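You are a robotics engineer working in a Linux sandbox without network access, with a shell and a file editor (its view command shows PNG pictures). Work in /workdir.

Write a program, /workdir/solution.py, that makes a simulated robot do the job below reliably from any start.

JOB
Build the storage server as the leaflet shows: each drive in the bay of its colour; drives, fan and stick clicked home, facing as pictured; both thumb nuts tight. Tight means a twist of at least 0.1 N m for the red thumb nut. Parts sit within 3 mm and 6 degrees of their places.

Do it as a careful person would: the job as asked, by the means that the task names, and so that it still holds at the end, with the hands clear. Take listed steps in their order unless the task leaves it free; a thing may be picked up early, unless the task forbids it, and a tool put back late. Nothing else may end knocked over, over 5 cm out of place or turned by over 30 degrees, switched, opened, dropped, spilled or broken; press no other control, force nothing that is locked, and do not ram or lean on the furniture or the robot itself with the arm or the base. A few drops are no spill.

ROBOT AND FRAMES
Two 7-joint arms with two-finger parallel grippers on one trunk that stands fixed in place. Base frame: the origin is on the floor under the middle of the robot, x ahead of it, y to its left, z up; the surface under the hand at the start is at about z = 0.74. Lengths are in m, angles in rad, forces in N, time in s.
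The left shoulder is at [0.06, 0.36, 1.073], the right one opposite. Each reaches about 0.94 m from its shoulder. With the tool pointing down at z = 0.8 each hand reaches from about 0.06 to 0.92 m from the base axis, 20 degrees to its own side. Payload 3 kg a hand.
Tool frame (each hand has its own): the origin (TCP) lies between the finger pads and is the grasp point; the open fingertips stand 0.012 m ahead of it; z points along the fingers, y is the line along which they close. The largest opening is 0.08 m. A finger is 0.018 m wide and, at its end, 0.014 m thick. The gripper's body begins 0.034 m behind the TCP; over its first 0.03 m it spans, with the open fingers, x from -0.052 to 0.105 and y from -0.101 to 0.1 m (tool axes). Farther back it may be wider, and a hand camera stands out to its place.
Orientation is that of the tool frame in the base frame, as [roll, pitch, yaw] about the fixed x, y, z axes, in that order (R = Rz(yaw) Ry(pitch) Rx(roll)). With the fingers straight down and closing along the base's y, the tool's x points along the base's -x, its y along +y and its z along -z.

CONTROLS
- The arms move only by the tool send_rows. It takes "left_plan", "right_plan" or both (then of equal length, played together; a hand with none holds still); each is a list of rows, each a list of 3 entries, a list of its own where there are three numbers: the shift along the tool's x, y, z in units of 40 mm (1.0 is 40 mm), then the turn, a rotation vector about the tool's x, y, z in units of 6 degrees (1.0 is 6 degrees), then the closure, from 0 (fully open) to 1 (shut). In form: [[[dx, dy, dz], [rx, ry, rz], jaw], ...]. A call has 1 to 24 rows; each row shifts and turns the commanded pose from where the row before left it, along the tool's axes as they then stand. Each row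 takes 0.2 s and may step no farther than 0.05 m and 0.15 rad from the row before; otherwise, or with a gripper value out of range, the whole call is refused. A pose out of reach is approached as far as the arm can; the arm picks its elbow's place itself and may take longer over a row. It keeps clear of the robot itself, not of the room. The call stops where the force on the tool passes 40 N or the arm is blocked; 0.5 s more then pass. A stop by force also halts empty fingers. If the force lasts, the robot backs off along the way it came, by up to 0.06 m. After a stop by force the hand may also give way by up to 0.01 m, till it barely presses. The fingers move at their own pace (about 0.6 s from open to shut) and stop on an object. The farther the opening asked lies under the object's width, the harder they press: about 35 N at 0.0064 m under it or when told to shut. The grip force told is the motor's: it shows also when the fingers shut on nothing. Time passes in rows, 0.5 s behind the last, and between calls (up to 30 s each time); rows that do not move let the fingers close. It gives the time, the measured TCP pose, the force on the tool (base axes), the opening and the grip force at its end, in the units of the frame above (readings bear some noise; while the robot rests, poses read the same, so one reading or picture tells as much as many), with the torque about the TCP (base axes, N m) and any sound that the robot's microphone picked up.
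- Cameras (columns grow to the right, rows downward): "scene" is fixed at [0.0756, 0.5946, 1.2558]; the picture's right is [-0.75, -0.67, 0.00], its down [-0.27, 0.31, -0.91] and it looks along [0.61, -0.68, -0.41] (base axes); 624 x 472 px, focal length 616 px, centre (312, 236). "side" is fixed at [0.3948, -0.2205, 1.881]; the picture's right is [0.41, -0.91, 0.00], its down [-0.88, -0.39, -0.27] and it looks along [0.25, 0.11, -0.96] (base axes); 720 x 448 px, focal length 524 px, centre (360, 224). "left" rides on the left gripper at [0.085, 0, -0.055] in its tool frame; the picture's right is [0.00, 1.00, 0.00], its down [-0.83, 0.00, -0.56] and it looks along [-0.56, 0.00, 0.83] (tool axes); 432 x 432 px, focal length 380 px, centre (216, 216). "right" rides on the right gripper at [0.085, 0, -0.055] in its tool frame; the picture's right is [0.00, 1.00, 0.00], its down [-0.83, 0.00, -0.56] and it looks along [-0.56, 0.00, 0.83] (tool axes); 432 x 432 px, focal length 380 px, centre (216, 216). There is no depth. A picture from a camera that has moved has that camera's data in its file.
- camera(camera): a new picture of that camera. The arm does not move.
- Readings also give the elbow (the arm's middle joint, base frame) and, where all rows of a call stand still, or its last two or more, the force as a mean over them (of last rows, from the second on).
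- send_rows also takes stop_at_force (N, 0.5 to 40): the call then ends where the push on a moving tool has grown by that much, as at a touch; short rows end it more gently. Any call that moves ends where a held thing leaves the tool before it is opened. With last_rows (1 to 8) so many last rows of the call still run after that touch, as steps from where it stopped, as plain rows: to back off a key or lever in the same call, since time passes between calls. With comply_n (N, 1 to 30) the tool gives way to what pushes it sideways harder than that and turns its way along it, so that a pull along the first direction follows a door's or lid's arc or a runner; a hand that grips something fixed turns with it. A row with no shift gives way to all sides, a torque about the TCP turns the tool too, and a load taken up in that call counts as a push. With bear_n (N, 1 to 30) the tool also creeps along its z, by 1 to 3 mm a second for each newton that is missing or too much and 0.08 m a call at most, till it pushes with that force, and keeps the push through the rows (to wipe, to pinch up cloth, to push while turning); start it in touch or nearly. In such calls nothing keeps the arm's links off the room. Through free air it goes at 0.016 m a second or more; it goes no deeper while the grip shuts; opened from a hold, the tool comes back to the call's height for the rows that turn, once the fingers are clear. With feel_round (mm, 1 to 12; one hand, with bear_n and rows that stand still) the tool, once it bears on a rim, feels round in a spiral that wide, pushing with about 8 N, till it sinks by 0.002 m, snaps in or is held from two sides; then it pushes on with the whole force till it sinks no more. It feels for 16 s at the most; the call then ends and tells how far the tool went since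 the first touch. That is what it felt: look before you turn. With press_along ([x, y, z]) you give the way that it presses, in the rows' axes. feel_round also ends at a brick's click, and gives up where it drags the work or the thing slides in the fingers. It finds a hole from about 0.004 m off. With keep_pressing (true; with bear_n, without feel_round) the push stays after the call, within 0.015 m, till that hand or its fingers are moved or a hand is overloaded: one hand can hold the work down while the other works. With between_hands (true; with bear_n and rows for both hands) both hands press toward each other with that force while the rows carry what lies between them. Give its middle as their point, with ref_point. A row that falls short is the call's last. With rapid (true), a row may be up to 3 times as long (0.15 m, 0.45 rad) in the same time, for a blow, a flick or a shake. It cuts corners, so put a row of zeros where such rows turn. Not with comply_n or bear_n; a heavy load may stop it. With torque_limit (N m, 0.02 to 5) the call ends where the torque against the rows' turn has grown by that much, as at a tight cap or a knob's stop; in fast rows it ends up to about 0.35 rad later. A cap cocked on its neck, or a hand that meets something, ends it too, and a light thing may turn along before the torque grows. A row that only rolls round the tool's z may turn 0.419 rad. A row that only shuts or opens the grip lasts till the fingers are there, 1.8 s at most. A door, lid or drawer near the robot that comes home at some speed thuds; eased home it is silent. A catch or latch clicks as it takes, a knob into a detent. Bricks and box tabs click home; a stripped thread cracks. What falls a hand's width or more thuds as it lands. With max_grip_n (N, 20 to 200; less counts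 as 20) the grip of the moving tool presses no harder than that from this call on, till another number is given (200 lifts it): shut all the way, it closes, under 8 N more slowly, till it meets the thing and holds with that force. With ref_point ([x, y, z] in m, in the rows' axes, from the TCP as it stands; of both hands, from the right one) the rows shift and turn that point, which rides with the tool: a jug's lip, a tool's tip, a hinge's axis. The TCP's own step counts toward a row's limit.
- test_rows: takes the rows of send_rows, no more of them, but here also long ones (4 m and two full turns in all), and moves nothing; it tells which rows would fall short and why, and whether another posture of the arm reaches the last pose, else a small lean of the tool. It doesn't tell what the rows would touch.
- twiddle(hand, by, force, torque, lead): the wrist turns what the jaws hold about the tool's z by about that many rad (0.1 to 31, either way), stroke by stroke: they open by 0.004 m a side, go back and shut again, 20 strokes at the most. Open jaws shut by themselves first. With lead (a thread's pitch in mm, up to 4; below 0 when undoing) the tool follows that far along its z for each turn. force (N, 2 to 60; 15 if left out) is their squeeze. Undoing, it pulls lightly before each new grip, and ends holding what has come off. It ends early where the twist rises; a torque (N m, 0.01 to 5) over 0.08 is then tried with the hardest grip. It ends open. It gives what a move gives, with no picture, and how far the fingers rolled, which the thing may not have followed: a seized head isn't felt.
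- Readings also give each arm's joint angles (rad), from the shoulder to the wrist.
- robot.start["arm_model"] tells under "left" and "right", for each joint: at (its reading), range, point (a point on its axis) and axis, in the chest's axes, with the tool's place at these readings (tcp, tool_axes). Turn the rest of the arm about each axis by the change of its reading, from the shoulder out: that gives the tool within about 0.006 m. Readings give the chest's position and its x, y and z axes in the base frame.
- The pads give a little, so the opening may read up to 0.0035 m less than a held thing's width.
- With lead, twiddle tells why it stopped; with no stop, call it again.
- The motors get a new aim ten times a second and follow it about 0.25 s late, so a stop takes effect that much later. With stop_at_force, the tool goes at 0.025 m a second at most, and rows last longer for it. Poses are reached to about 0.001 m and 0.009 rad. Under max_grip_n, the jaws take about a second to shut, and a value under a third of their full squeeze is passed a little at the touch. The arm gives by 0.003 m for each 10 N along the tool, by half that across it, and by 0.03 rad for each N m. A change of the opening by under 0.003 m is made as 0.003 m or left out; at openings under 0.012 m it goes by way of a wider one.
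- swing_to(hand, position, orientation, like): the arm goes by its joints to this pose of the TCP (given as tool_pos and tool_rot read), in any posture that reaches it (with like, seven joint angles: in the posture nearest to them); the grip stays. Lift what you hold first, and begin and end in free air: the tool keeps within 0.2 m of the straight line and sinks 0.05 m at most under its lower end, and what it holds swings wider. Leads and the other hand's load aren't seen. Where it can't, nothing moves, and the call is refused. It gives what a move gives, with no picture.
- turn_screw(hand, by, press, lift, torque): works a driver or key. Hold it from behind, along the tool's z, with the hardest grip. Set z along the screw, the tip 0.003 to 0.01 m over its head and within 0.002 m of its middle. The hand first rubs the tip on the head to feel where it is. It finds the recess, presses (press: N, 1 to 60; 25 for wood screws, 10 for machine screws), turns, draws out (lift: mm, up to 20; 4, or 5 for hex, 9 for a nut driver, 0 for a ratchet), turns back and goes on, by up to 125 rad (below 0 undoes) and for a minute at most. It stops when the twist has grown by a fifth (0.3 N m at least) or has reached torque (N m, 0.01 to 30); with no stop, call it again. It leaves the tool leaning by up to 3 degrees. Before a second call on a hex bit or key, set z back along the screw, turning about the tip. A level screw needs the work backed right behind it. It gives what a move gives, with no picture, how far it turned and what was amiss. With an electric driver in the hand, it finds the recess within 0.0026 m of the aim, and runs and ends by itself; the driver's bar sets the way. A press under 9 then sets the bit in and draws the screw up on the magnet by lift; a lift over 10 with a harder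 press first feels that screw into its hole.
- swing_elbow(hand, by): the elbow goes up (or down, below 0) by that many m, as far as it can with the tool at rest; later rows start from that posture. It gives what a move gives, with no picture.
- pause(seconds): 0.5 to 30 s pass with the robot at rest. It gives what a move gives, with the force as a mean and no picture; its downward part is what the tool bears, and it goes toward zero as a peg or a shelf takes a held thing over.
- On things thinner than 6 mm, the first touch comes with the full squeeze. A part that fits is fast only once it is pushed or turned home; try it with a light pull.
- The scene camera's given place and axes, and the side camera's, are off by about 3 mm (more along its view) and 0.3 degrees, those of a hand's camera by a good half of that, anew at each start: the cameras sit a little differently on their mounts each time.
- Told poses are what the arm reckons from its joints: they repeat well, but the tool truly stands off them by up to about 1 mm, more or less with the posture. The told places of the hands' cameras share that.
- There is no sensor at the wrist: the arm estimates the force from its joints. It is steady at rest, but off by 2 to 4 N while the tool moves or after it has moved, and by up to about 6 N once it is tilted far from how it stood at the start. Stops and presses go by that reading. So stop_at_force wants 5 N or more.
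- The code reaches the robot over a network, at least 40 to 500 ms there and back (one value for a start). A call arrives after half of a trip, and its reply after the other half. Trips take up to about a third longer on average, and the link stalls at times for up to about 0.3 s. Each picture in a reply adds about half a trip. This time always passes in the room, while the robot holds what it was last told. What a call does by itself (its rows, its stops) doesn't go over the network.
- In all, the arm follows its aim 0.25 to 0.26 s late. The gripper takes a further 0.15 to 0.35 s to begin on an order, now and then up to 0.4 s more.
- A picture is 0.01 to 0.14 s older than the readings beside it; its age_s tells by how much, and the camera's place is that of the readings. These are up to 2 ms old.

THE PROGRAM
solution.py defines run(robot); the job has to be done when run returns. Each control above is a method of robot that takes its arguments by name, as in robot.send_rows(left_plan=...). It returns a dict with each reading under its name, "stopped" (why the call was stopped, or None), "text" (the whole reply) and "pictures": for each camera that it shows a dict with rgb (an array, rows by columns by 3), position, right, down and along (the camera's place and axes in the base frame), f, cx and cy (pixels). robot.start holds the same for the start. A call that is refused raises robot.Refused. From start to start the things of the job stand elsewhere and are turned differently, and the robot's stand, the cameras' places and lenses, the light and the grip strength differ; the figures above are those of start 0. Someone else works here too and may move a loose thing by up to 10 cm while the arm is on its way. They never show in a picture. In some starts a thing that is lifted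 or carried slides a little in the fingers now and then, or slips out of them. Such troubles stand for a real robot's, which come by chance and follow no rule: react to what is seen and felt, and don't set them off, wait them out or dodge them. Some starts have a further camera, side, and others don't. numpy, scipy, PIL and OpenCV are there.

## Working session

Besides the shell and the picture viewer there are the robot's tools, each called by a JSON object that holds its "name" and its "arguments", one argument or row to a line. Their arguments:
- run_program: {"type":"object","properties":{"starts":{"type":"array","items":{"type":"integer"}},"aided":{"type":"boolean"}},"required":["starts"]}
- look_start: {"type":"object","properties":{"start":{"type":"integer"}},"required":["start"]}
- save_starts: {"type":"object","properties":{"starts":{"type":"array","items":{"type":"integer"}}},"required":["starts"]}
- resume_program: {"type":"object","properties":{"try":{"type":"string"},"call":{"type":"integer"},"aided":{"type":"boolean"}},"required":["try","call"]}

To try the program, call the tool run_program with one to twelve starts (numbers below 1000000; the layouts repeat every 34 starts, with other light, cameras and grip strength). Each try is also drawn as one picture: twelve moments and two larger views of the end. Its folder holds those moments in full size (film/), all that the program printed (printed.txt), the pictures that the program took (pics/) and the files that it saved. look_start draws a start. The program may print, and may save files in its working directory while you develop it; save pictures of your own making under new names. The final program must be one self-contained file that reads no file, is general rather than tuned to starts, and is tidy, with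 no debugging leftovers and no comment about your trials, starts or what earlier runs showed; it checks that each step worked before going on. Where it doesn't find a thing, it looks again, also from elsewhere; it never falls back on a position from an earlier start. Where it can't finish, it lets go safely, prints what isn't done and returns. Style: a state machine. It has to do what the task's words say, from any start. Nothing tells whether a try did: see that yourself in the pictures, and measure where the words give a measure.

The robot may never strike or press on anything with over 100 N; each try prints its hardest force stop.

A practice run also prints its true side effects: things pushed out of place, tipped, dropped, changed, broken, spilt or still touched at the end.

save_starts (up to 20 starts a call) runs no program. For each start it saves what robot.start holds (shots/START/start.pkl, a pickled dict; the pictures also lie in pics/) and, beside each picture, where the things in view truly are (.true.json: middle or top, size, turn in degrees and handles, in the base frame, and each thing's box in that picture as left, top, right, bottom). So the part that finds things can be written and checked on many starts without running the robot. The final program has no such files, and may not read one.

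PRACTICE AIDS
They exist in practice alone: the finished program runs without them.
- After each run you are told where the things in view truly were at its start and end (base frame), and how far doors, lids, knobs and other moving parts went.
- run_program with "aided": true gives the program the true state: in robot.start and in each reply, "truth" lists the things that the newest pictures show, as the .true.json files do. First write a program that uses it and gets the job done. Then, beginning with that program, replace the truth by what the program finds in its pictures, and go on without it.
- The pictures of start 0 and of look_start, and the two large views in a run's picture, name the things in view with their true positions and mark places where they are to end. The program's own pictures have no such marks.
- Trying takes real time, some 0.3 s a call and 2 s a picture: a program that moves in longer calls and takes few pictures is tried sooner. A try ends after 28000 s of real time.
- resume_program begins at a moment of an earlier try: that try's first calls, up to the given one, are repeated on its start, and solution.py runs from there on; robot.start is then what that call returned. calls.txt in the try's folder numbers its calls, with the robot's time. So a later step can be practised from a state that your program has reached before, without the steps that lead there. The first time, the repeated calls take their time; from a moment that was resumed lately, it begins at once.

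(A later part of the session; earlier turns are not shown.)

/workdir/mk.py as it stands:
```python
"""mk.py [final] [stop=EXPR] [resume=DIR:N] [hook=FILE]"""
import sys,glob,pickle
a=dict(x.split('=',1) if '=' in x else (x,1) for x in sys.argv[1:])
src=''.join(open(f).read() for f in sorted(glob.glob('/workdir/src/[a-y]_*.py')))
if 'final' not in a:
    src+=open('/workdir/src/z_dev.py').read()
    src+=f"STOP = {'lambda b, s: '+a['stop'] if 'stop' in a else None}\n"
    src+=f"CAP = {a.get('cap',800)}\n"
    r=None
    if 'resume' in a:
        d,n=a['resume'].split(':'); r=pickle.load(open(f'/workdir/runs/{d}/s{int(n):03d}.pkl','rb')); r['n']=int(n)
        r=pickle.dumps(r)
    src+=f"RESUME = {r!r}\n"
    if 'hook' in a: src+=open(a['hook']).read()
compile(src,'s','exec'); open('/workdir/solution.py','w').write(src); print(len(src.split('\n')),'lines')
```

```bash
cat /tmp/bash_jobs.1000/6cab2ff09098/stdout /tmp/bash_jobs.1000/6cab2ff09098/stderr | sed -E 's/ [0-9]+\/[0-9]+s//g; s/\|boot l33 z4[0-9]//'
```

```text
0 r0 z149|l0 z149  11s

1  r15v z12 R(.59,-.43)|r0 z149|l0 z149  21s

2 r15v z12 R(.54,-.33)|r15v!3.0 z12 R(.70,-.33)|r0 z149|r0 z168  37s

3  r30 z12 R(.54,.32)|r23!3.3 z15 R(.72,-.32)|r0 z149|l0 z149  30s

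4  l30 z12 R(.54,.22)|l30 z12 R(.54,.18)|r0 z168|l0 z149  34s

5  r30 z12 R(.59,.27)|drag nutb r32!7.7 [-.02  .03  .  ]|r30!4.5 z40 R(.81,-.33)|r0 z149|l0 z149  37s

6  r0 z80 R(.72,-.44)|l15v z12 R(.82,.20)|l0 z168|r0 z168|boot l33 z154  27s

7  r30 z12 R(.54,.32)|r30 z12 R(.54,.28)|l0 z168|l0 z149  39s

8  l15v z12 R(.54,-.28)|r23 z24 R(.74,-.46)|r0 z149|r0 z168|boot l33 z154  39s

9  r30v!3.2 z12 R(.59,.22)|r0 z149|l0 z149  29s

10  r15v z12 R(.54,-.33)|r0 z149|l0 z149  29s

11  r30v!3.1 z12 R(.54,.27)|r15v z12 R(.54,-.33)|r0 z149|l0 z149  44s

12 r0 z149|l15 z12 R(.78,.37)|l0 z149  19s

13  r30 z12 R(.54,.32)|l15!2.7 z12 R(.78,.32)|l0 z168|l0 z149  31s

14  r15v z20 R(.54,-.41)|r0 z149|r0 z168  29s

15 l0 z56 R(.82,.15)|r15 z12 R(.70,-.49)|r0 z149|l0 z149  41s

16 r0 z149|l23!4.5 z12 R(.79,.32)|l0 z149  15s

17  l30 z12 R(.59,.22)|r30!2.7 z12 R(.75,-.52)|r0 z149|l0 z149  28s

18 r30 z12 R(.59,.27)|r30 z12 R(.59,.23)|r0 z168|l0 z149  35s

19  r30 z12 R(.54,.32)|r30 z12 R(.54,.28)|l0 z168|l0 z149  49s

20  r30 z12 R(.54,.27)|l0 z12 R(.78,.27)|r0 z168|l0 z149  35s

21  r15v z12 R(.59,-.38)|r30!5.0 HIGH R(.75,-.44)|drag fan l22!2.9 [.02 .03 .  ]|r0 z149|r0 z168  34s

22 r15v z12 R(.59,-.38)|r0 z149|r30v!5.1 z12 R(.73,-.52)|r0 z168  30s

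23  r15v z12 R(.59,-.43)|r30 z16 R(.75,-.51)|r0 z149|r0 z168  39s

24 r0 z149|l0 z149  11s

25 r15v z12 R(.59,-.38)|r30 z112 R(.75,-.46)|r0 z149|r0 z168  38s

26 l23!2.9 z16 R(.82,.15)|l15!2.9 z20 R(.82,.19)|l0 z149|l0 z149  35s

27 r30 z12 R(.54,.32)|r23 z44 R(.74,-.56)|r0 z149|l0 z149  41s

28 l23 z16 R(.54,.42)|r15 z12 R(.84,-.24)|r0 z149|l0 z149|boot l33 z154  37s

29  r30 z12 R(.76,-.50)|r0 z149|r0 z168  24s

30  r15v z20 R(.59,-.43)|r15v z20 R(.59,-.47)|r0 z149|r0 z168  45s

31  r30 z12 R(.59,.23)|r15v!3.1 z12 R(.81,-.35)|r0 z149|l0 z149  37s

32  r15v z12 R(.59,-.43)|r0 z149|r0 z168  25s

33  r30 z16 R(.68,-.57)|r30 z12 R(.54,.27)|r0 z149|l0 z149  37s
```

```bash
cd /workdir && python mk.py && cat sv.py | head -30; ls runs | tail -5; cat L.sh lg.sh
```

```text
2082 lines
"""offline survey on saved pictures: marks / false marks"""
from rs import *
from ov import world
import copy
marks=[]
import dev
_bf=dev.best_fit
def bf(*a,**k):
    p,m=_bf(*a,**k); marks.append(m); return p,m
dev.best_fit=bf
RUNS=['014_start7','015_start28','016_start0','018_start9','031_start25']+[f'030_start{s}' for s in (34,40,46,58)]+[d[5:] for d in sorted(glob.glob('runs/033_*'))]
KEY={'chassis':'chassis','lid':'lid','dust filter':'filter','boot stick':'stick','fan':'fan','thumb nut':'nut','side panel':'panel'}
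if __name__=='__main__':
  for run in RUNS[int(sys.argv[1])::int(sys.argv[2])]:
    ns=sorted(int(f[-7:-4]) for f in glob.glob(f'runs/{run}/v*.pkl'))[:4]
    views=[getview(run,n) for n in ns]; r=R(); r.start=load('shots/0/start.pkl'); w=World(Link(r))
    truth=[t for v in views for t in v.d['truth'] or []]; out=[]; t0=time.time()
    for th in w.things:
        marks.clear(); ok=w.locate(th,views); s=f"{max(marks)*100:2.0f}"
        key=KEY.get(th.name, th.name.split()[0]+' taped' if 'drive' in th.name else None)
        if not ok: s+='?'
        elif key and truth:
            e=min([np.linalg.norm(np.array(t['centre'])-th.shape.middle(th.pose)[:3,3]) for t in truth if key in t['name']] or [0])
            if e>0.005: s+=f'!{e*1000:.0f}'
        out.append(s)
    dt=time.time()-t0
    false=[]
    if len(sys.argv)>3:
      for th in (w.chassis,w.lid,w.drives[0],w.drives[1],w.drives[3],w.filter,w.stick,w.fan,w.nuts[0]):
        d=copy.copy(th); d.lost=True; d.sure=9; marks.clear(); w.locate(d,views); false.append(f"{max(marks)*100:2.0f}")
034_start12
034_start16
034_start24
034_start26
034_start9
#!/bin/bash
# L.sh RUN LINEFROM LINETO [width]
sed -n "$2,$3p" runs/$1*/log.txt | sed "s/{'stop_at_force': \([0-9]*\)}/f\1/; s/stopped in row \([0-9]*\) ([a-z]* hand): the force on the tool ch[a-z]* by/STOP\1/; s/ as much as was asked.*got//; s/; the commanded pose is now the measured one//; s/, 'press_along': \[[^]]*\]//; s/ [0-9.]*s$//; s/|\? \?hardest press of base, trunk or arm so far: [0-9]* N//; s/  */ /g; s/\[ /[/g" | grep -v "picture [lr]" | cut -c1-${4:-170}
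#!/bin/bash
# lg.sh RUN FROM TO  (call numbers)
awk -v a=$2 -v b=${3:-99999} '{ if (match($0,/^   #[0-9]+/)) n=substr($0,5,RLENGTH-4)+0; if (n>=a && n<=b) print }' runs/$1*/log.txt | sed "s/left_mean force.*\]//; s/{'stop_at_force': \([0-9]*\)}/f\1/; s/stopped in row \([0-9]*\) ([a-z]* hand): the force on the tool ch[a-z]* by/STOP\1/; s/|\? \?stops so far: [0-9]*, the hardest at [0-9]* N//; s/ as much as was asked.*got//; s/  */ /g; s/\[ /[/g" | grep -v "picture [lr]" | cut -c1-${4:-170}
```

{"name": "run_program", "arguments": {
  "starts": [73,83,84,88,89,90,91,93,107,108,110,129],
  "aided": true
}}

```text
start 73: the program ran to its end; ended at 1450 s after 416 calls; force stops 0; side effects: none; picture: runs/035_start73/film.png
truly, at the start (base frame, m): server chassis middle [0.754, -0.11, 0.812], turned -90.0 degrees; dust filter middle [0.775, 0.145, 0.792], turned -90.0 degrees; clear side panel middle [0.636, -0.42, 0.795], turned -90.0 degrees; clear side panel middle [0.684, -0.42, 0.795], turned -90.0 degrees; server lid middle [0.914, -0.437, 0.754], turned 178.0 degrees; red taped drive middle [0.66, 0.111, 0.794], turned -90.0 degrees; yellow taped drive middle [0.66, 0.205, 0.794], turned -90.0 degrees; green taped drive middle [0.66, 0.064, 0.794], turned -90.0 degrees; blue taped drive middle [0.66, 0.158, 0.794], turned -90.0 degrees; server fan middle [0.86, 0.242, 0.755], turned 27.0 degrees; red thumb nut middle [0.62, -0.025, 0.747], turned -156.0 degrees; red thumb nut middle [0.897, -0.12, 0.747], turned -46.0 degrees; purple boot stick middle [0.76, 0.205, 0.765], turned -90.0 degrees
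truly, at the end (base frame, m): server chassis middle [0.653, -0.127, 0.812], turned -90.0 degrees; dust filter middle [0.775, 0.145, 0.792], turned -90.0 degrees; clear side panel middle [0.636, -0.42, 0.795], turned -90.0 degrees; clear side panel middle [0.684, -0.42, 0.795], turned -90.0 degrees; server lid middle [0.914, -0.437, 0.754], turned 178.0 degrees; red taped drive middle [0.66, 0.111, 0.794], turned -90.0 degrees; yellow taped drive middle [0.66, 0.205, 0.794], turned -90.0 degrees; green taped drive middle [0.66, 0.064, 0.794], turned -90.0 degrees; blue taped drive middle [0.66, 0.158, 0.794], turned -90.0 degrees; server fan middle [0.86, 0.242, 0.755], turned 27.0 degrees; red thumb nut middle [0.59, 0.269, 0.747], turned -156.0 degrees; red thumb nut middle [0.88, -0.079, 0.749], turned -134.0 degrees; purple boot stick middle [0.76, 0.205, 0.765], turned -90.0 degrees
truly, parts that move: shipping carton right flap turns from 0 (shut) to 200 (open) degrees: 150 at the start, 150 to 150 on the way, 150 at the end
Not done: blue drive, green drive, yellow drive, red drive, fan, dust filter, side panel, side panel, lid, thumb nut, thumb nut, boot stick

start 83: the program ran to its end; ended at 1309 s after 383 calls; force stops 1, the hardest at 40 N; side effects: none; picture: runs/035_start83/film.png
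truly, at the start (base frame, m): server chassis middle [0.737, -0.163, 0.812], turned -175.0 degrees; dust filter middle [0.725, 0.145, 0.792], turned -90.0 degrees; clear side panel middle [0.586, -0.42, 0.795], turned -90.0 degrees; clear side panel middle [0.634, -0.42, 0.795], turned -90.0 degrees; server lid middle [0.789, -0.423, 0.754], turned -103.0 degrees; red taped drive middle [0.61, 0.111, 0.794], turned -90.0 degrees; yellow taped drive middle [0.61, 0.205, 0.794], turned -90.0 degrees; green taped drive middle [0.61, 0.064, 0.794], turned -90.0 degrees; blue taped drive middle [0.61, 0.158, 0.794], turned -90.0 degrees; server fan middle [0.577, -0.016, 0.752], turned 173.0 degrees; red thumb nut middle [0.683, -0.008, 0.747], turned 12.0 degrees; red thumb nut middle [0.67, -0.37, 0.747], turned -161.0 degrees; purple boot stick middle [0.71, 0.205, 0.765], turned -90.0 degrees
truly, at the end (base frame, m): server chassis middle [0.6, -0.126, 0.812], turned -91.0 degrees; dust filter middle [0.616, -0.042, 0.816], turned -91.0 degrees; clear side panel middle [0.562, -0.126, 0.819], turned -91.0 degrees; clear side panel middle [0.668, -0.128, 0.819], turned -91.0 degrees; server lid middle [0.614, -0.126, 0.886], turned -91.0 degrees; red taped drive middle [0.615, -0.079, 0.82], turned -91.0 degrees; yellow taped drive middle [0.614, -0.111, 0.82], turned -91.0 degrees; green taped drive middle [0.613, -0.143, 0.82], turned -91.0 degrees; blue taped drive middle [0.613, -0.175, 0.82], turned -92.0 degrees; server fan middle [0.612, -0.214, 0.808], turned -91.0 degrees; red thumb nut middle [0.616, -0.01, 0.883], turned -44.0 degrees; red thumb nut middle [0.611, -0.244, 0.883], turned 105.0 degrees; purple boot stick middle [0.708, 0.205, 0.765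], turned -90.0 degrees
truly, parts that move: shipping carton right flap turns from 0 (shut) to 200 (open) degrees: 150 at the start, 150 to 150 on the way, 150 at the end
CARRY: the left hand did not get through: out of reach
CARRY: the left hand did not arrive: out of reach
CARRY: the left hand did not arrive: out of reach
CARRY: the left hand did not arrive: out of reach
CARRY: the left hand did not arrive: out of reach
CARRY: the left hand did not arrive: out of reach
CARRY: the left hand did not arrive: out of reach
CARRY: the left hand did not arrive: out of reach
CARRY: the left hand did not arrive: out of reach
CARRY: the left hand did not arrive: out of reach
Not done: boot stick

start 84: the program ran to its end; ended at 1406 s after 313 calls; force stops 0; side effects: none; picture: runs/035_start84/film.png
truly, at the start (base frame, m): server chassis middle [0.79, -0.085, 0.812], turned 59.0 degrees; dust filter middle [0.775, 0.195, 0.792], turned -90.0 degrees; clear side panel middle [0.636, -0.37, 0.795], turned -90.0 degrees; clear side panel middle [0.684, -0.37, 0.795], turned -90.0 degrees; server lid middle [0.796, -0.449, 0.754], turned 84.0 degrees; red taped drive middle [0.66, 0.161, 0.794], turned -90.0 degrees; yellow taped drive middle [0.66, 0.255, 0.794], turned -90.0 degrees; green taped drive middle [0.66, 0.114, 0.794], turned -90.0 degrees; blue taped drive middle [0.66, 0.208, 0.794], turned -90.0 degrees; server fan middle [0.775, 0.13, 0.784], turned -90.0 degrees; red thumb nut middle [0.877, 0.121, 0.747], turned 161.0 degrees; red thumb nut middle [0.598, -0.416, 0.747], turned 121.0 degrees; purple boot stick middle [0.76, 0.255, 0.765], turned -90.0 degrees
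truly, at the end (base frame, m): server chassis middle [0.653, -0.081, 0.812], turned -86.0 degrees; dust filter middle [0.66, 0.005, 0.816], turned -86.0 degrees; clear side panel middle [0.616, -0.084, 0.819], turned -86.0 degrees; clear side panel middle [0.718, -0.077, 0.819], turned -86.0 degrees; server lid middle [0.667, -0.08, 0.886], turned 94.0 degrees; red taped drive middle [0.663, -0.032, 0.82], turned -86.0 degrees; yellow taped drive middle [0.666, -0.064, 0.82], turned -86.0 degrees; green taped drive middle [0.668, -0.096, 0.82], turned -86.0 degrees; blue taped drive middle [0.671, -0.128, 0.82], turned -86.0 degrees; server fan middle [0.674, -0.167, 0.808], turned -86.0 degrees; red thumb nut middle [0.658, 0.036, 0.883], turned -168.0 degrees; red thumb nut middle [0.676, -0.197, 0.883], turned 120.0 degrees; purple boot stick middle [0.596, -0.171, 0.789], turned -86.0 degrees
The server is built.

start 88: the program ran to its end; ended at 1233 s after 343 calls; force stops 0; side effects: none; picture: runs/035_start88/film.png
truly, at the start (base frame, m): server chassis middle [0.67, -0.123, 0.812], turned -103.0 degrees; dust filter middle [0.725, 0.145, 0.792], turned -90.0 degrees; clear side panel middle [0.586, -0.42, 0.795], turned -90.0 degrees; clear side panel middle [0.634, -0.42, 0.795], turned -90.0 degrees; server lid middle [0.906, -0.515, 0.754], turned 18.0 degrees; red taped drive middle [0.61, 0.111, 0.794], turned -90.0 degrees; yellow taped drive middle [0.61, 0.205, 0.794], turned -90.0 degrees; green taped drive middle [0.61, 0.064, 0.794], turned -90.0 degrees; blue taped drive middle [0.61, 0.158, 0.794], turned -90.0 degrees; server fan middle [0.61, 0.263, 0.755], turned 90.0 degrees; red thumb nut middle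 [0.796, 0.129, 0.747], turned 99.0 degrees; red thumb nut middle [0.534, -0.252, 0.747], turned -178.0 degrees; purple boot stick middle [0.71, 0.205, 0.765], turned -90.0 degrees
truly, at the end (base frame, m): server chassis middle [0.603, -0.13, 0.812], turned -90.0 degrees; dust filter middle [0.618, -0.045, 0.816], turned -90.0 degrees; clear side panel middle [0.566, -0.13, 0.819], turned -90.0 degrees; clear side panel middle [0.672, -0.13, 0.819], turned -90.0 degrees; server lid middle [0.618, -0.13, 0.886], turned -90.0 degrees; red taped drive middle [0.618, -0.082, 0.82], turned -90.0 degrees; yellow taped drive middle [0.617, -0.114, 0.82], turned -90.0 degrees; green taped drive middle [0.617, -0.146, 0.82], turned -90.0 degrees; blue taped drive middle [0.617, -0.178, 0.82], turned -90.0 degrees; server fan middle [0.617, -0.217, 0.808], turned -90.0 degrees; red thumb nut middle [0.618, -0.013, 0.883], turned 95.0 degrees; red thumb nut middle [0.617, -0.247, 0.883], turned 36.0 degrees; purple boot stick middle [0.538, -0.214, 0.789], turned -90.0 degrees
truly, parts that move: shipping carton right flap turns from 0 (shut) to 200 (open) degrees: 150 at the start, 150 to 150 on the way, 150 at the end
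The server is built.

start 89: the program ran to its end; ended at 717 s after 244 calls; force stops 0; side effects: none; picture: runs/035_start89/film.png
truly, at the start (base frame, m): server chassis middle [0.755, -0.062, 0.812], turned -100.0 degrees; dust filter middle [0.775, 0.195, 0.792], turned -90.0 degrees; clear side panel middle [0.636, -0.37, 0.795], turned -90.0 degrees; clear side panel middle [0.684, -0.37, 0.795], turned -90.0 degrees; server lid middle [0.822, -0.377, 0.754], turned -85.0 degrees; red taped drive middle [0.66, 0.161, 0.794], turned -90.0 degrees; yellow taped drive middle [0.66, 0.255, 0.794], turned -90.0 degrees; green taped drive middle [0.66, 0.114, 0.794], turned -90.0 degrees; blue taped drive middle [0.66, 0.208, 0.794], turned -90.0 degrees; server fan middle [0.888, 0.224, 0.752], turned -128.0 degrees; red thumb nut middle [0.605, -0.066, 0.747], turned 53.0 degrees; red thumb nut middle [0.892, -0.117, 0.747], turned -8.0 degrees; purple boot stick middle [0.76, 0.255, 0.765], turned -90.0 degrees
truly, at the end (base frame, m): server chassis middle [0.653, -0.075, 0.812], turned -90.0 degrees; dust filter middle [0.775, 0.195, 0.792], turned -90.0 degrees; clear side panel middle [0.636, -0.37, 0.795], turned -90.0 degrees; clear side panel middle [0.684, -0.37, 0.795], turned -90.0 degrees; server lid middle [0.822, -0.377, 0.754], turned -85.0 degrees; red taped drive middle [0.666, -0.027, 0.82], turned -90.0 degrees; yellow taped drive middle [0.667, -0.059, 0.82], turned -90.0 degrees; green taped drive middle [0.667, -0.091, 0.82], turned -90.0 degrees; blue taped drive middle [0.667, -0.123, 0.82], turned -90.0 degrees; server fan middle [0.903, 0.299, 0.752], turned -128.0 degrees; red thumb nut middle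 [0.585, 0.318, 0.747], turned 53.0 degrees; red thumb nut middle [0.748, -0.402, 0.747], turned -172.0 degrees; purple boot stick middle [0.76, 0.255, 0.765], turned -90.0 degrees
truly, parts that move: shipping carton right flap turns from 0 (shut) to 200 (open) degrees: 150 at the start, 150 to 150 on the way, 150 at the end
PICK: the jaws did not get round the fan
PICK: the jaws did not get round the fan
PICK: the jaws did not get round the fan
PICK: the jaws did not get round the fan
PICK: the jaws did not get round the fan
PICK: the jaws did not get round the fan
PICK: the jaws did not get round the fan
PICK: the jaws did not get round the fan
PICK: the jaws did not get round the fan
PICK: the jaws did not get round the fan
Not done: fan, dust filter, side panel, side panel, lid, thumb nut, thumb nut, boot stick

start 90: the program ran to its end; ended at 1475 s after 399 calls; force stops 0; side effects: none; picture: runs/035_start90/film.png
truly, at the start (base frame, m): server chassis middle [0.768, -0.08, 0.812], turned -90.0 degrees; dust filter middle [0.775, 0.195, 0.792], turned -90.0 degrees; clear side panel middle [0.636, -0.37, 0.795], turned -90.0 degrees; clear side panel middle [0.684, -0.37, 0.795], turned -90.0 degrees; server lid middle [0.821, -0.437, 0.754], turned -71.0 degrees; red taped drive middle [0.66, 0.161, 0.794], turned -90.0 degrees; yellow taped drive middle [0.66, 0.255, 0.794], turned -90.0 degrees; green taped drive middle [0.66, 0.114, 0.794], turned -90.0 degrees; blue taped drive middle [0.66, 0.208, 0.794], turned -90.0 degrees; server fan middle [0.626, 0.038, 0.752], turned 77.0 degrees; red thumb nut middle [0.895, -0.216, 0.747], turned -131.0 degrees; red thumb nut middle [0.625, -0.15, 0.747], turned 166.0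 degrees; purple boot stick middle [0.76, 0.255, 0.765], turned -90.0 degrees
truly, at the end (base frame, m): server chassis middle [0.654, -0.081, 0.812], turned -89.0 degrees; dust filter middle [0.667, 0.004, 0.816], turned -89.0 degrees; clear side panel middle [0.614, -0.081, 0.819], turned -89.0 degrees; clear side panel middle [0.723, -0.08, 0.819], turned -89.0 degrees; server lid middle [0.668, -0.081, 0.886], turned -89.0 degrees; red taped drive middle [0.667, -0.033, 0.82], turned -89.0 degrees; yellow taped drive middle [0.668, -0.065, 0.82], turned -89.0 degrees; green taped drive middle [0.668, -0.097, 0.82], turned -89.0 degrees; blue taped drive middle [0.669, -0.129, 0.82], turned -89.0 degrees; server fan middle [0.669, -0.168, 0.808], turned -89.0 degrees; red thumb nut middle [0.667, 0.036, 0.883], turned -102.0 degrees; red thumb nut middle [0.67, -0.198, 0.883], turned 158.0 degrees; purple boot stick middle [0.591, -0.167, 0.789], turned -89.0 degrees
truly, parts that move: shipping carton right flap turns from 0 (shut) to 200 (open) degrees: 150 at the start, 150 to 150 on the way, 150 at the end
PICK: the jaws did not get round the fan
PICK: the jaws did not get round the fan
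PICK: the jaws did not get round the fan
PICK: the jaws did not get round the fan
The server is built.

start 91: the program ran to its end; ended at 1288 s after 361 calls; force stops 0; side effects: none; picture: runs/035_start91/film.png
truly, at the start (base frame, m): server chassis middle [0.805, -0.115, 0.812], turned -78.0 degrees; dust filter middle [0.775, 0.145, 0.792], turned -90.0 degrees; clear side panel middle [0.636, -0.42, 0.795], turned -90.0 degrees; clear side panel middle [0.684, -0.42, 0.795], turned -90.0 degrees; server lid middle [0.927, -0.49, 0.754], turned 39.0 degrees; red taped drive middle [0.66, 0.111, 0.794], turned -90.0 degrees; yellow taped drive middle [0.66, 0.205, 0.794], turned -90.0 degrees; green taped drive middle [0.66, 0.064, 0.794], turned -90.0 degrees; blue taped drive middle [0.66, 0.158, 0.794], turned -90.0 degrees; server fan middle [0.623, 0.271, 0.755], turned 91.0 degrees; red thumb nut middle [0.618, -0.014, 0.747], turned -152.0 degrees; red thumb nut middle [0.655, -0.229, 0.747], turned 2.0 degrees; purple boot stick middle [0.76, 0.205, 0.765], turned -90.0 degrees
truly, at the end (base frame, m): server chassis middle [0.653, -0.135, 0.812], turned -91.0 degrees; dust filter middle [0.668, -0.05, 0.816], turned -91.0 degrees; clear side panel middle [0.616, -0.135, 0.819], turned -91.0 degrees; clear side panel middle [0.722, -0.137, 0.819], turned -91.0 degrees; server lid middle [0.668, -0.136, 0.886], turned 89.0 degrees; red taped drive middle [0.668, -0.087, 0.82], turned -91.0 degrees; yellow taped drive middle [0.668, -0.119, 0.82], turned -91.0 degrees; green taped drive middle [0.667, -0.151, 0.82], turned -91.0 degrees; blue taped drive middle [0.666, -0.183, 0.82], turned -91.0 degrees; server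 fan middle [0.666, -0.222, 0.808], turned -91.0 degrees; red thumb nut middle [0.662, 0.021, 0.747], turned -163.0 degrees; red thumb nut middle [0.665, -0.252, 0.883], turned -11.0 degrees; purple boot stick middle [0.76, 0.205, 0.765], turned -90.0 degrees
truly, parts that move: shipping carton right flap turns from 0 (shut) to 200 (open) degrees: 150 at the start, 150 to 150 on the way, 150 at the end
PICK: the jaws did not get round the fan
CHECK: the thumb nut is not home
CHOOSE: no way to take the thumb nut
CHOOSE: no way to take the thumb nut
CHOOSE: no way to take the thumb nut
CHOOSE: no way to take the thumb nut
CHOOSE: no way to take the thumb nut
CHOOSE: no way to take the thumb nut
CHOOSE: no way to take the thumb nut
CHOOSE: no way to take the thumb nut
CHOOSE: no way to take the thumb nut
Not done: thumb nut, boot stick

start 93: the program ran to its end; ended at 1970 s after 589 calls; force stops 0; side effects: none; picture: runs/035_start93/film.png
truly, at the start (base frame, m): server chassis middle [0.827, -0.084, 0.812], turned -85.0 degrees; dust filter middle [0.775, 0.195, 0.792], turned -90.0 degrees; clear side panel middle [0.636, -0.37, 0.795], turned -90.0 degrees; clear side panel middle [0.684, -0.37, 0.795], turned -90.0 degrees; server lid middle [0.861, -0.382, 0.754], turned -98.0 degrees; red taped drive middle [0.66, 0.161, 0.794], turned -90.0 degrees; yellow taped drive middle [0.66, 0.255, 0.794], turned -90.0 degrees; green taped drive middle [0.66, 0.114, 0.794], turned -90.0 degrees; blue taped drive middle [0.66, 0.208, 0.794], turned -90.0 degrees; server fan middle [0.648, -0.061, 0.752], turned -135.0 degrees; red thumb nut middle [0.655, 0.023, 0.747], turned -16.0 degrees; red thumb nut middle [0.646, -0.2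, 0.747], turned -100.0 degrees; purple boot stick middle [0.76, 0.255, 0.765], turned -90.0 degrees
truly, at the end (base frame, m): server chassis middle [0.651, -0.078, 0.812], turned -90.0 degrees; dust filter middle [0.666, 0.006, 0.816], turned -90.0 degrees; clear side panel middle [0.61, -0.079, 0.819], turned -90.0 degrees; clear side panel middle [0.716, -0.079, 0.819], turned -90.0 degrees; server lid middle [0.665, -0.078, 0.886], turned -90.0 degrees; red taped drive middle [0.665, -0.03, 0.82], turned -90.0 degrees; yellow taped drive middle [0.665, -0.062, 0.82], turned -90.0 degrees; green taped drive middle [0.665, -0.094, 0.82], turned -90.0 degrees; blue taped drive middle [0.665, -0.126, 0.82], turned -90.0 degrees; server fan middle [0.665, -0.165, 0.808], turned -90.0 degrees; red thumb nut middle [0.665, -0.195, 0.883], turned -40.0 degrees; red thumb nut middle [0.666, 0.039, 0.883], turned 77.0 degrees; purple boot stick middle [0.76, 0.255, 0.765], turned -90.0 degrees
truly, parts that move: shipping carton right flap turns from 0 (shut) to 200 (open) degrees: 150 at the start, 150 to 150 on the way, 150 at the end
CARRY: the lid slipped out
CHECK: the thumb nut is not home
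SURVEY: not found: thumb nut
SURVEY: not found: thumb nut
SURVEY: not found: thumb nut
SURVEY: not found: thumb nut
SURVEY: not found: thumb nut
SURVEY: not found: thumb nut
SURVEY: not found: thumb nut
SURVEY: not found: thumb nut
SURVEY: not found: thumb nut
Not done: thumb nut, boot stick

start 107: the program ran to its end; ended at 698 s after 208 calls; force stops 0; side effects: none; picture: runs/035_start107/film.png
truly, at the start (base frame, m): server chassis middle [0.754, -0.11, 0.812], turned -90.0 degrees; dust filter middle [0.775, 0.145, 0.792], turned -90.0 degrees; clear side panel middle [0.636, -0.42, 0.795], turned -90.0 degrees; clear side panel middle [0.684, -0.42, 0.795], turned -90.0 degrees; server lid middle [0.914, -0.437, 0.754], turned 178.0 degrees; red taped drive middle [0.66, 0.111, 0.794], turned -90.0 degrees; yellow taped drive middle [0.66, 0.205, 0.794], turned -90.0 degrees; green taped drive middle [0.66, 0.064, 0.794], turned -90.0 degrees; blue taped drive middle [0.66, 0.158, 0.794], turned -90.0 degrees; server fan middle [0.86, 0.242, 0.755], turned 27.0 degrees; red thumb nut middle [0.62, -0.025, 0.747], turned -156.0 degrees; red thumb nut middle [0.897, -0.12, 0.747], turned -46.0 degrees; purple boot stick middle [0.76, 0.205, 0.765], turned -90.0 degrees
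truly, at the end (base frame, m): server chassis middle [0.654, -0.126, 0.812], turned -90.0 degrees; dust filter middle [0.775, 0.145, 0.792], turned -90.0 degrees; clear side panel middle [0.636, -0.42, 0.795], turned -90.0 degrees; clear side panel middle [0.684, -0.42, 0.795], turned -90.0 degrees; server lid middle [0.914, -0.437, 0.754], turned 178.0 degrees; red taped drive middle [0.66, 0.111, 0.794], turned -90.0 degrees; yellow taped drive middle [0.66, 0.205, 0.794], turned -90.0 degrees; green taped drive middle [0.66, 0.064, 0.794], turned -90.0 degrees; blue taped drive middle [0.66, 0.158, 0.794], turned -90.0 degrees; server fan middle [0.86, 0.242, 0.755], turned 27.0 degrees; red thumb nut middle [0.589, 0.266, 0.747], turned -155.0 degrees; red thumb nut middle [0.888, -0.103, 0.749], turned -161.0 degrees; purple boot stick middle [0.76, 0.205, 0.765], turned -90.0 degrees
truly, parts that move: shipping carton right flap turns from 0 (shut) to 200 (open) degrees: 150 at the start, 150 to 150 on the way, 150 at the end
SURVEY: not found: thumb nut
SURVEY: not found: thumb nut
PICK: the right hand met something on its way down
PICK: the right hand met something on its way down
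PICK: the right hand met something on its way down
PICK: the right hand met something on its way down
PICK: the right hand met something on its way down
PICK: the right hand met something on its way down
Not done: blue drive, green drive, yellow drive, red drive, fan, dust filter, side panel, side panel, lid, thumb nut, thumb nut, boot stick

start 108: the program ran to its end; ended at 865 s after 289 calls; force stops 1, the hardest at 40 N; side effects: none; picture: runs/035_start108/film.png
truly, at the start (base frame, m): server chassis middle [0.684, 0.045, 0.812], turned -90.0 degrees; dust filter middle [0.725, 0.295, 0.792], turned -90.0 degrees; clear side panel middle [0.586, -0.27, 0.795], turned -90.0 degrees; clear side panel middle [0.634, -0.27, 0.795], turned -90.0 degrees; server lid middle [0.805, -0.32, 0.754], turned -25.0 degrees; red taped drive middle [0.61, 0.261, 0.794], turned -90.0 degrees; yellow taped drive middle [0.61, 0.355, 0.794], turned -90.0 degrees; green taped drive middle [0.61, 0.214, 0.794], turned -90.0 degrees; blue taped drive middle [0.61, 0.308, 0.794], turned -90.0 degrees; server fan middle [0.788, 0.384, 0.756], turned 37.0 degrees; red thumb nut middle [0.668, -0.121, 0.747], turned 130.0 degrees; red thumb nut middle [0.828, 0.136, 0.747], turned -39.0 degrees; purple boot stick middle [0.71, 0.355, 0.765], turned -90.0 degrees
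truly, at the end (base frame, m): server chassis middle [0.611, 0.017, 0.812], turned -88.0 degrees; dust filter middle [0.623, 0.102, 0.816], turned -88.0 degrees; clear side panel middle [0.574, 0.016, 0.819], turned -88.0 degrees; clear side panel middle [0.676, 0.02, 0.819], turned -88.0 degrees; server lid middle [0.843, -0.4, 0.754], turned -25.0 degrees; red taped drive middle [0.623, 0.066, 0.82], turned -88.0 degrees; yellow taped drive middle [0.625, 0.034, 0.82], turned -88.0 degrees; green taped drive middle [0.626, 0.002, 0.82], turned -88.0 degrees; blue taped drive middle [0.627, -0.03, 0.82], turned -88.0 degrees; server fan middle [0.628, -0.069, 0.808], turned -88.0 degrees; red thumb nut middle [0.537, 0.417, 0.747], turned 116.0 degrees; red thumb nut middle [0.817, 0.198, 0.747], turned -39.0 degrees; purple boot stick middle [0.71, 0.355, 0.765], turned -90.0 degrees
truly, parts that move: shipping carton right flap turns from 0 (shut) to 200 (open) degrees: 150 at the start, 150 to 150 on the way, 150 at the end
CARRY: the right hand did not arrive: out of reach
CARRY: the right hand did not arrive: out of reach
CARRY: the right hand did not arrive: out of reach
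CARRY: the right hand did not arrive: out of reach
CARRY: the right hand did not arrive: out of reach
CARRY: the right hand did not arrive: out of reach
CARRY: the right hand did not arrive: out of reach
CARRY: the right hand did not arrive: out of reach
CARRY: the right hand did not arrive: out of reach
CARRY: the right hand did not arrive: out of reach
Not done: lid, thumb nut, thumb nut, boot stick

start 110: the program ran to its end; ended at 1730 s after 561 calls; force stops 0; side effects: none; picture: runs/035_start110/film.png
truly, at the start (base frame, m): server chassis middle [0.714, 0.037, 0.812], turned -90.0 degrees; dust filter middle [0.725, 0.295, 0.792], turned -90.0 degrees; clear side panel middle [0.586, -0.27, 0.795], turned -90.0 degrees; clear side panel middle [0.634, -0.27, 0.795], turned -90.0 degrees; server lid middle [0.799, -0.353, 0.754], turned 105.0 degrees; red taped drive middle [0.61, 0.261, 0.794], turned -90.0 degrees; yellow taped drive middle [0.61, 0.355, 0.794], turned -90.0 degrees; green taped drive middle [0.61, 0.214, 0.794], turned -90.0 degrees; blue taped drive middle [0.61, 0.308, 0.794], turned -90.0 degrees; server fan middle [0.871, 0.115, 0.752], turned 146.0 degrees; red thumb nut middle [0.595, -0.01, 0.747], turned -95.0 degrees; red thumb nut middle [0.59, -0.114, 0.747], turned -36.0 degrees; purple boot stick middle [0.71, 0.355, 0.765], turned -90.0 degrees
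truly, at the end (base frame, m): server chassis middle [0.605, 0.019, 0.812], turned -90.0 degrees; dust filter middle [0.62, 0.105, 0.816], turned -90.0 degrees; clear side panel middle [0.568, 0.019, 0.819], turned -90.0 degrees; clear side panel middle [0.674, 0.019, 0.819], turned -90.0 degrees; server lid middle [0.62, 0.019, 0.886], turned 90.0 degrees; red taped drive middle [0.619, 0.067, 0.82], turned -91.0 degrees; yellow taped drive middle [0.619, 0.035, 0.82], turned -90.0 degrees; green taped drive middle [0.619, 0.003, 0.82], turned -90.0 degrees; blue taped drive middle [0.619, -0.029, 0.82], turned -90.0 degrees; server fan middle [0.619, -0.068, 0.808], turned -90.0 degrees; red thumb nut middle [0.536, -0.322, 0.747], turned -94.0 degrees; red thumb nut middle [0.604, -0.061, 0.885], turned -54.0 degrees; purple boot stick middle [0.71, 0.355, 0.765], turned -90.0 degrees
truly, parts that move: shipping carton right flap turns from 0 (shut) to 200 (open) degrees: 150 at the start, 150 to 150 on the way, 150 at the end
PICK: the jaws did not get round the fan
PICK: the jaws did not get round the fan
PICK: the jaws did not get round the fan
CHECK: the thumb nut is not home
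Not done: thumb nut, thumb nut, boot stick

start 129: the program ran to its end; ended at 1091 s after 363 calls; force stops 0; side effects: none; picture: runs/035_start129/film.png
truly, at the start (base frame, m): server chassis middle [0.718, -0.08, 0.812], turned -90.0 degrees; dust filter middle [0.725, 0.195, 0.792], turned -90.0 degrees; clear side panel middle [0.586, -0.37, 0.795], turned -90.0 degrees; clear side panel middle [0.634, -0.37, 0.795], turned -90.0 degrees; server lid middle [0.763, -0.413, 0.754], turned -87.0 degrees; red taped drive middle [0.61, 0.161, 0.794], turned -90.0 degrees; yellow taped drive middle [0.61, 0.255, 0.794], turned -90.0 degrees; green taped drive middle [0.61, 0.114, 0.794], turned -90.0 degrees; blue taped drive middle [0.61, 0.208, 0.794], turned -90.0 degrees; server fan middle [0.565, 0.013, 0.752], turned -130.0 degrees; red thumb nut middle [0.573, -0.138, 0.747], turned -111.0 degrees; red thumb nut middle [0.84, -0.138, 0.747], turned 97.0 degrees; purple boot stick middle [0.71, 0.255, 0.765], turned -90.0 degrees
truly, at the end (base frame, m): 
CARRY: the red drive slipped out
SURVEY: not found: red drive
SURVEY: not found: red drive
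SURVEY: not found: red drive
SURVEY: not found: red drive
SURVEY: not found: red drive
SURVEY: not found: red drive
SURVEY: not found: red drive
SURVEY: not found: red drive
SURVEY: not found: red drive
Not done: red drive, fan, dust filter, side panel, side panel, lid, thumb nut, thumb nut, boot stick
```

```bash
cd /workdir && grep -v "^   #" runs/035_start73/log.txt | sed -n 22,75p | cut -c1-190; echo; ./L.sh 035_start73 60 60 >/dev/null
```

```text
   plan thumb nut relay right cost1.80 tool(620.2,-24.3,16.7 h15.0 l30.0) goal(588.8,269.0,0.0 h-90.0 l0.0)  28.9s
PICK thumb nut
      locate thumb nut True [0.79] (619.1,-25.6,0.0 h-90.0 l0.0) d[ 1.3 -1.1  0. ][-0.  0.  0.] 0.0s
      locate thumb nut True [0.76] (619.7,-25.4,0.0 h-90.0 l0.0) d[-0.2  0.6  0. ][-0.  0.  0.] 0.0s
CARRY thumb nut
      gauge thumb nut 0.54  (589.1,269.0,6.1 h-90.0 l0.0) d[ 0.2 -0.4 -0.2][ 0.5  0.1 -0. ] 0.1s
SET_DOWN thumb nut
      locate thumb nut True [0.77] (589.4,268.6,0.1 h-90.1 l0.0) d[0.5 0.3 0.2][ 0.  -0.1  0. ] 0.0s
CHOOSE 
SLIDE 
      locate chassis True [0.67] (768.0,-111.2,-0.1 h-90.4 l0.1) d[ 1.  -0.  -0.6][-0.1  0.  -0.1] 0.3s
      locate chassis True [0.59] (767.7,-111.0,-0.3 h-90.2 l0.1) d[-0.2 -0.3 -0.2][0.  0.  0.1] 0.6s
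      locate chassis True [0.67] (667.1,-127.5,-0.4 h-90.5 l0.3) d[-2.8  0.6  0.6][-0.1 -0.3 -0.4] 0.6s
CHOOSE 
DRAG thumb nut
      locate thumb nut True [0.76] (895.0,-113.1,0.0 h-90.0 l0.0) d[-6.7 -1.6  0. ][-0. -0.  0.] 0.0s
CHOOSE 
DRAG thumb nut
      locate thumb nut True [0.02, 0.76] (890.7,-99.0,0.0 h-90.0 l0.1) d[-14.1  -4.3   0. ][-0. -0.  0.] 0.1s
CHOOSE 
DRAG thumb nut
      locate thumb nut True [0.77] (894.8,-89.9,0.0 h-90.0 l0.1) d[-9.1  4.1  0. ][ 0. -0. -0.] 0.0s
CHOOSE 
DRAG thumb nut
      locate thumb nut True [0.03, 0.66] (879.9,-79.2,0.0 h-90.0 l0.0) d[-10.7 -14.9   0. ][0.  0.1 0. ] 0.1s
CHOOSE 
   plan thumb nut relay right cost4.90 tool(879.9,-79.2,16.7 h30.0 l30.0) goal(746.7,-431.5,0.0 h90.0 l0.0)  7.5s
PICK thumb nut
      locate thumb nut True [0.66] (879.8,-78.8,0.0 h-90.0 l0.0) d[-0.4 -0.1  0. ][-0.  0.  0.] 0.1s
      locate thumb nut False [0.55, 0.56, 0.46, 0.54] (879.8,-78.8,0.0 h-90.0 l0.0) d[0. 0. 0.][0. 0. 0.] 0.7s
CHOOSE 
SURVEY 
      locate thumb nut True [0.0, 0.68] (882.8,-79.6,0.0 h-90.0 l0.0) d[ 0.8  3.  -0. ][ 0. -0.  0.] 0.3s
CHOOSE 
DRAG thumb nut
      locate thumb nut False [0.62, 0.62, 0.23, 0.57] (882.8,-79.6,0.0 h-90.0 l0.0) d[0. 0. 0.][0. 0. 0.] 0.3s
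CHOOSE 
SURVEY 
      locate thumb nut True [0.0, 0.69] (879.4,-78.4,0.0 h-90.0 l0.0) d[-1.2 -3.4  0. ][ 0. -0.  0.] 0.3s
CHOOSE 
   plan thumb nut relay right cost5.00 tool(879.4,-78.4,16.7 h30.0 l30.0) goal(746.7,-431.5,0.0 h90.0 l0.0)  6.9s
PICK thumb nut
      locate thumb nut True [0.68] (879.6,-79.0,0.0 h-90.0 l0.0) d[ 0.7  0.2 -0. ][-0. -0.  0.] 0.0s
      locate thumb nut False [0.56, 0.56, 0.44, 0.52] (879.6,-79.0,0.0 h-90.0 l0.0) d[0. 0. 0.][0. 0. 0.] 0.4s
CHOOSE 
SURVEY 
      locate thumb nut True [0.0, 0.71] (879.2,-78.3,0.0 h-90.0 l0.0) d[-0.7 -0.4 -0. ][ 0.  0. -0.] 0.4s
CHOOSE 
   plan thumb nut relay right cost5.00 tool(879.2,-78.3,16.7 h30.0 l30.0) goal(746.7,-431.5,0.0 h90.0 l0.0)  7.4s
PICK thumb nut
      locate thumb nut True [0.68] (879.7,-78.8,0.0 h-90.0 l0.0) d[ 0.4  0.5 -0. ][-0.  0.  0.] 0.0s
      locate thumb nut False [0.58, 0.59, 0.46, 0.53] (879.7,-78.8,0.0 h-90.0 l0.0) d[0. 0. 0.][0. 0. 0.] 0.5s
CHOOSE 
SURVEY 
```

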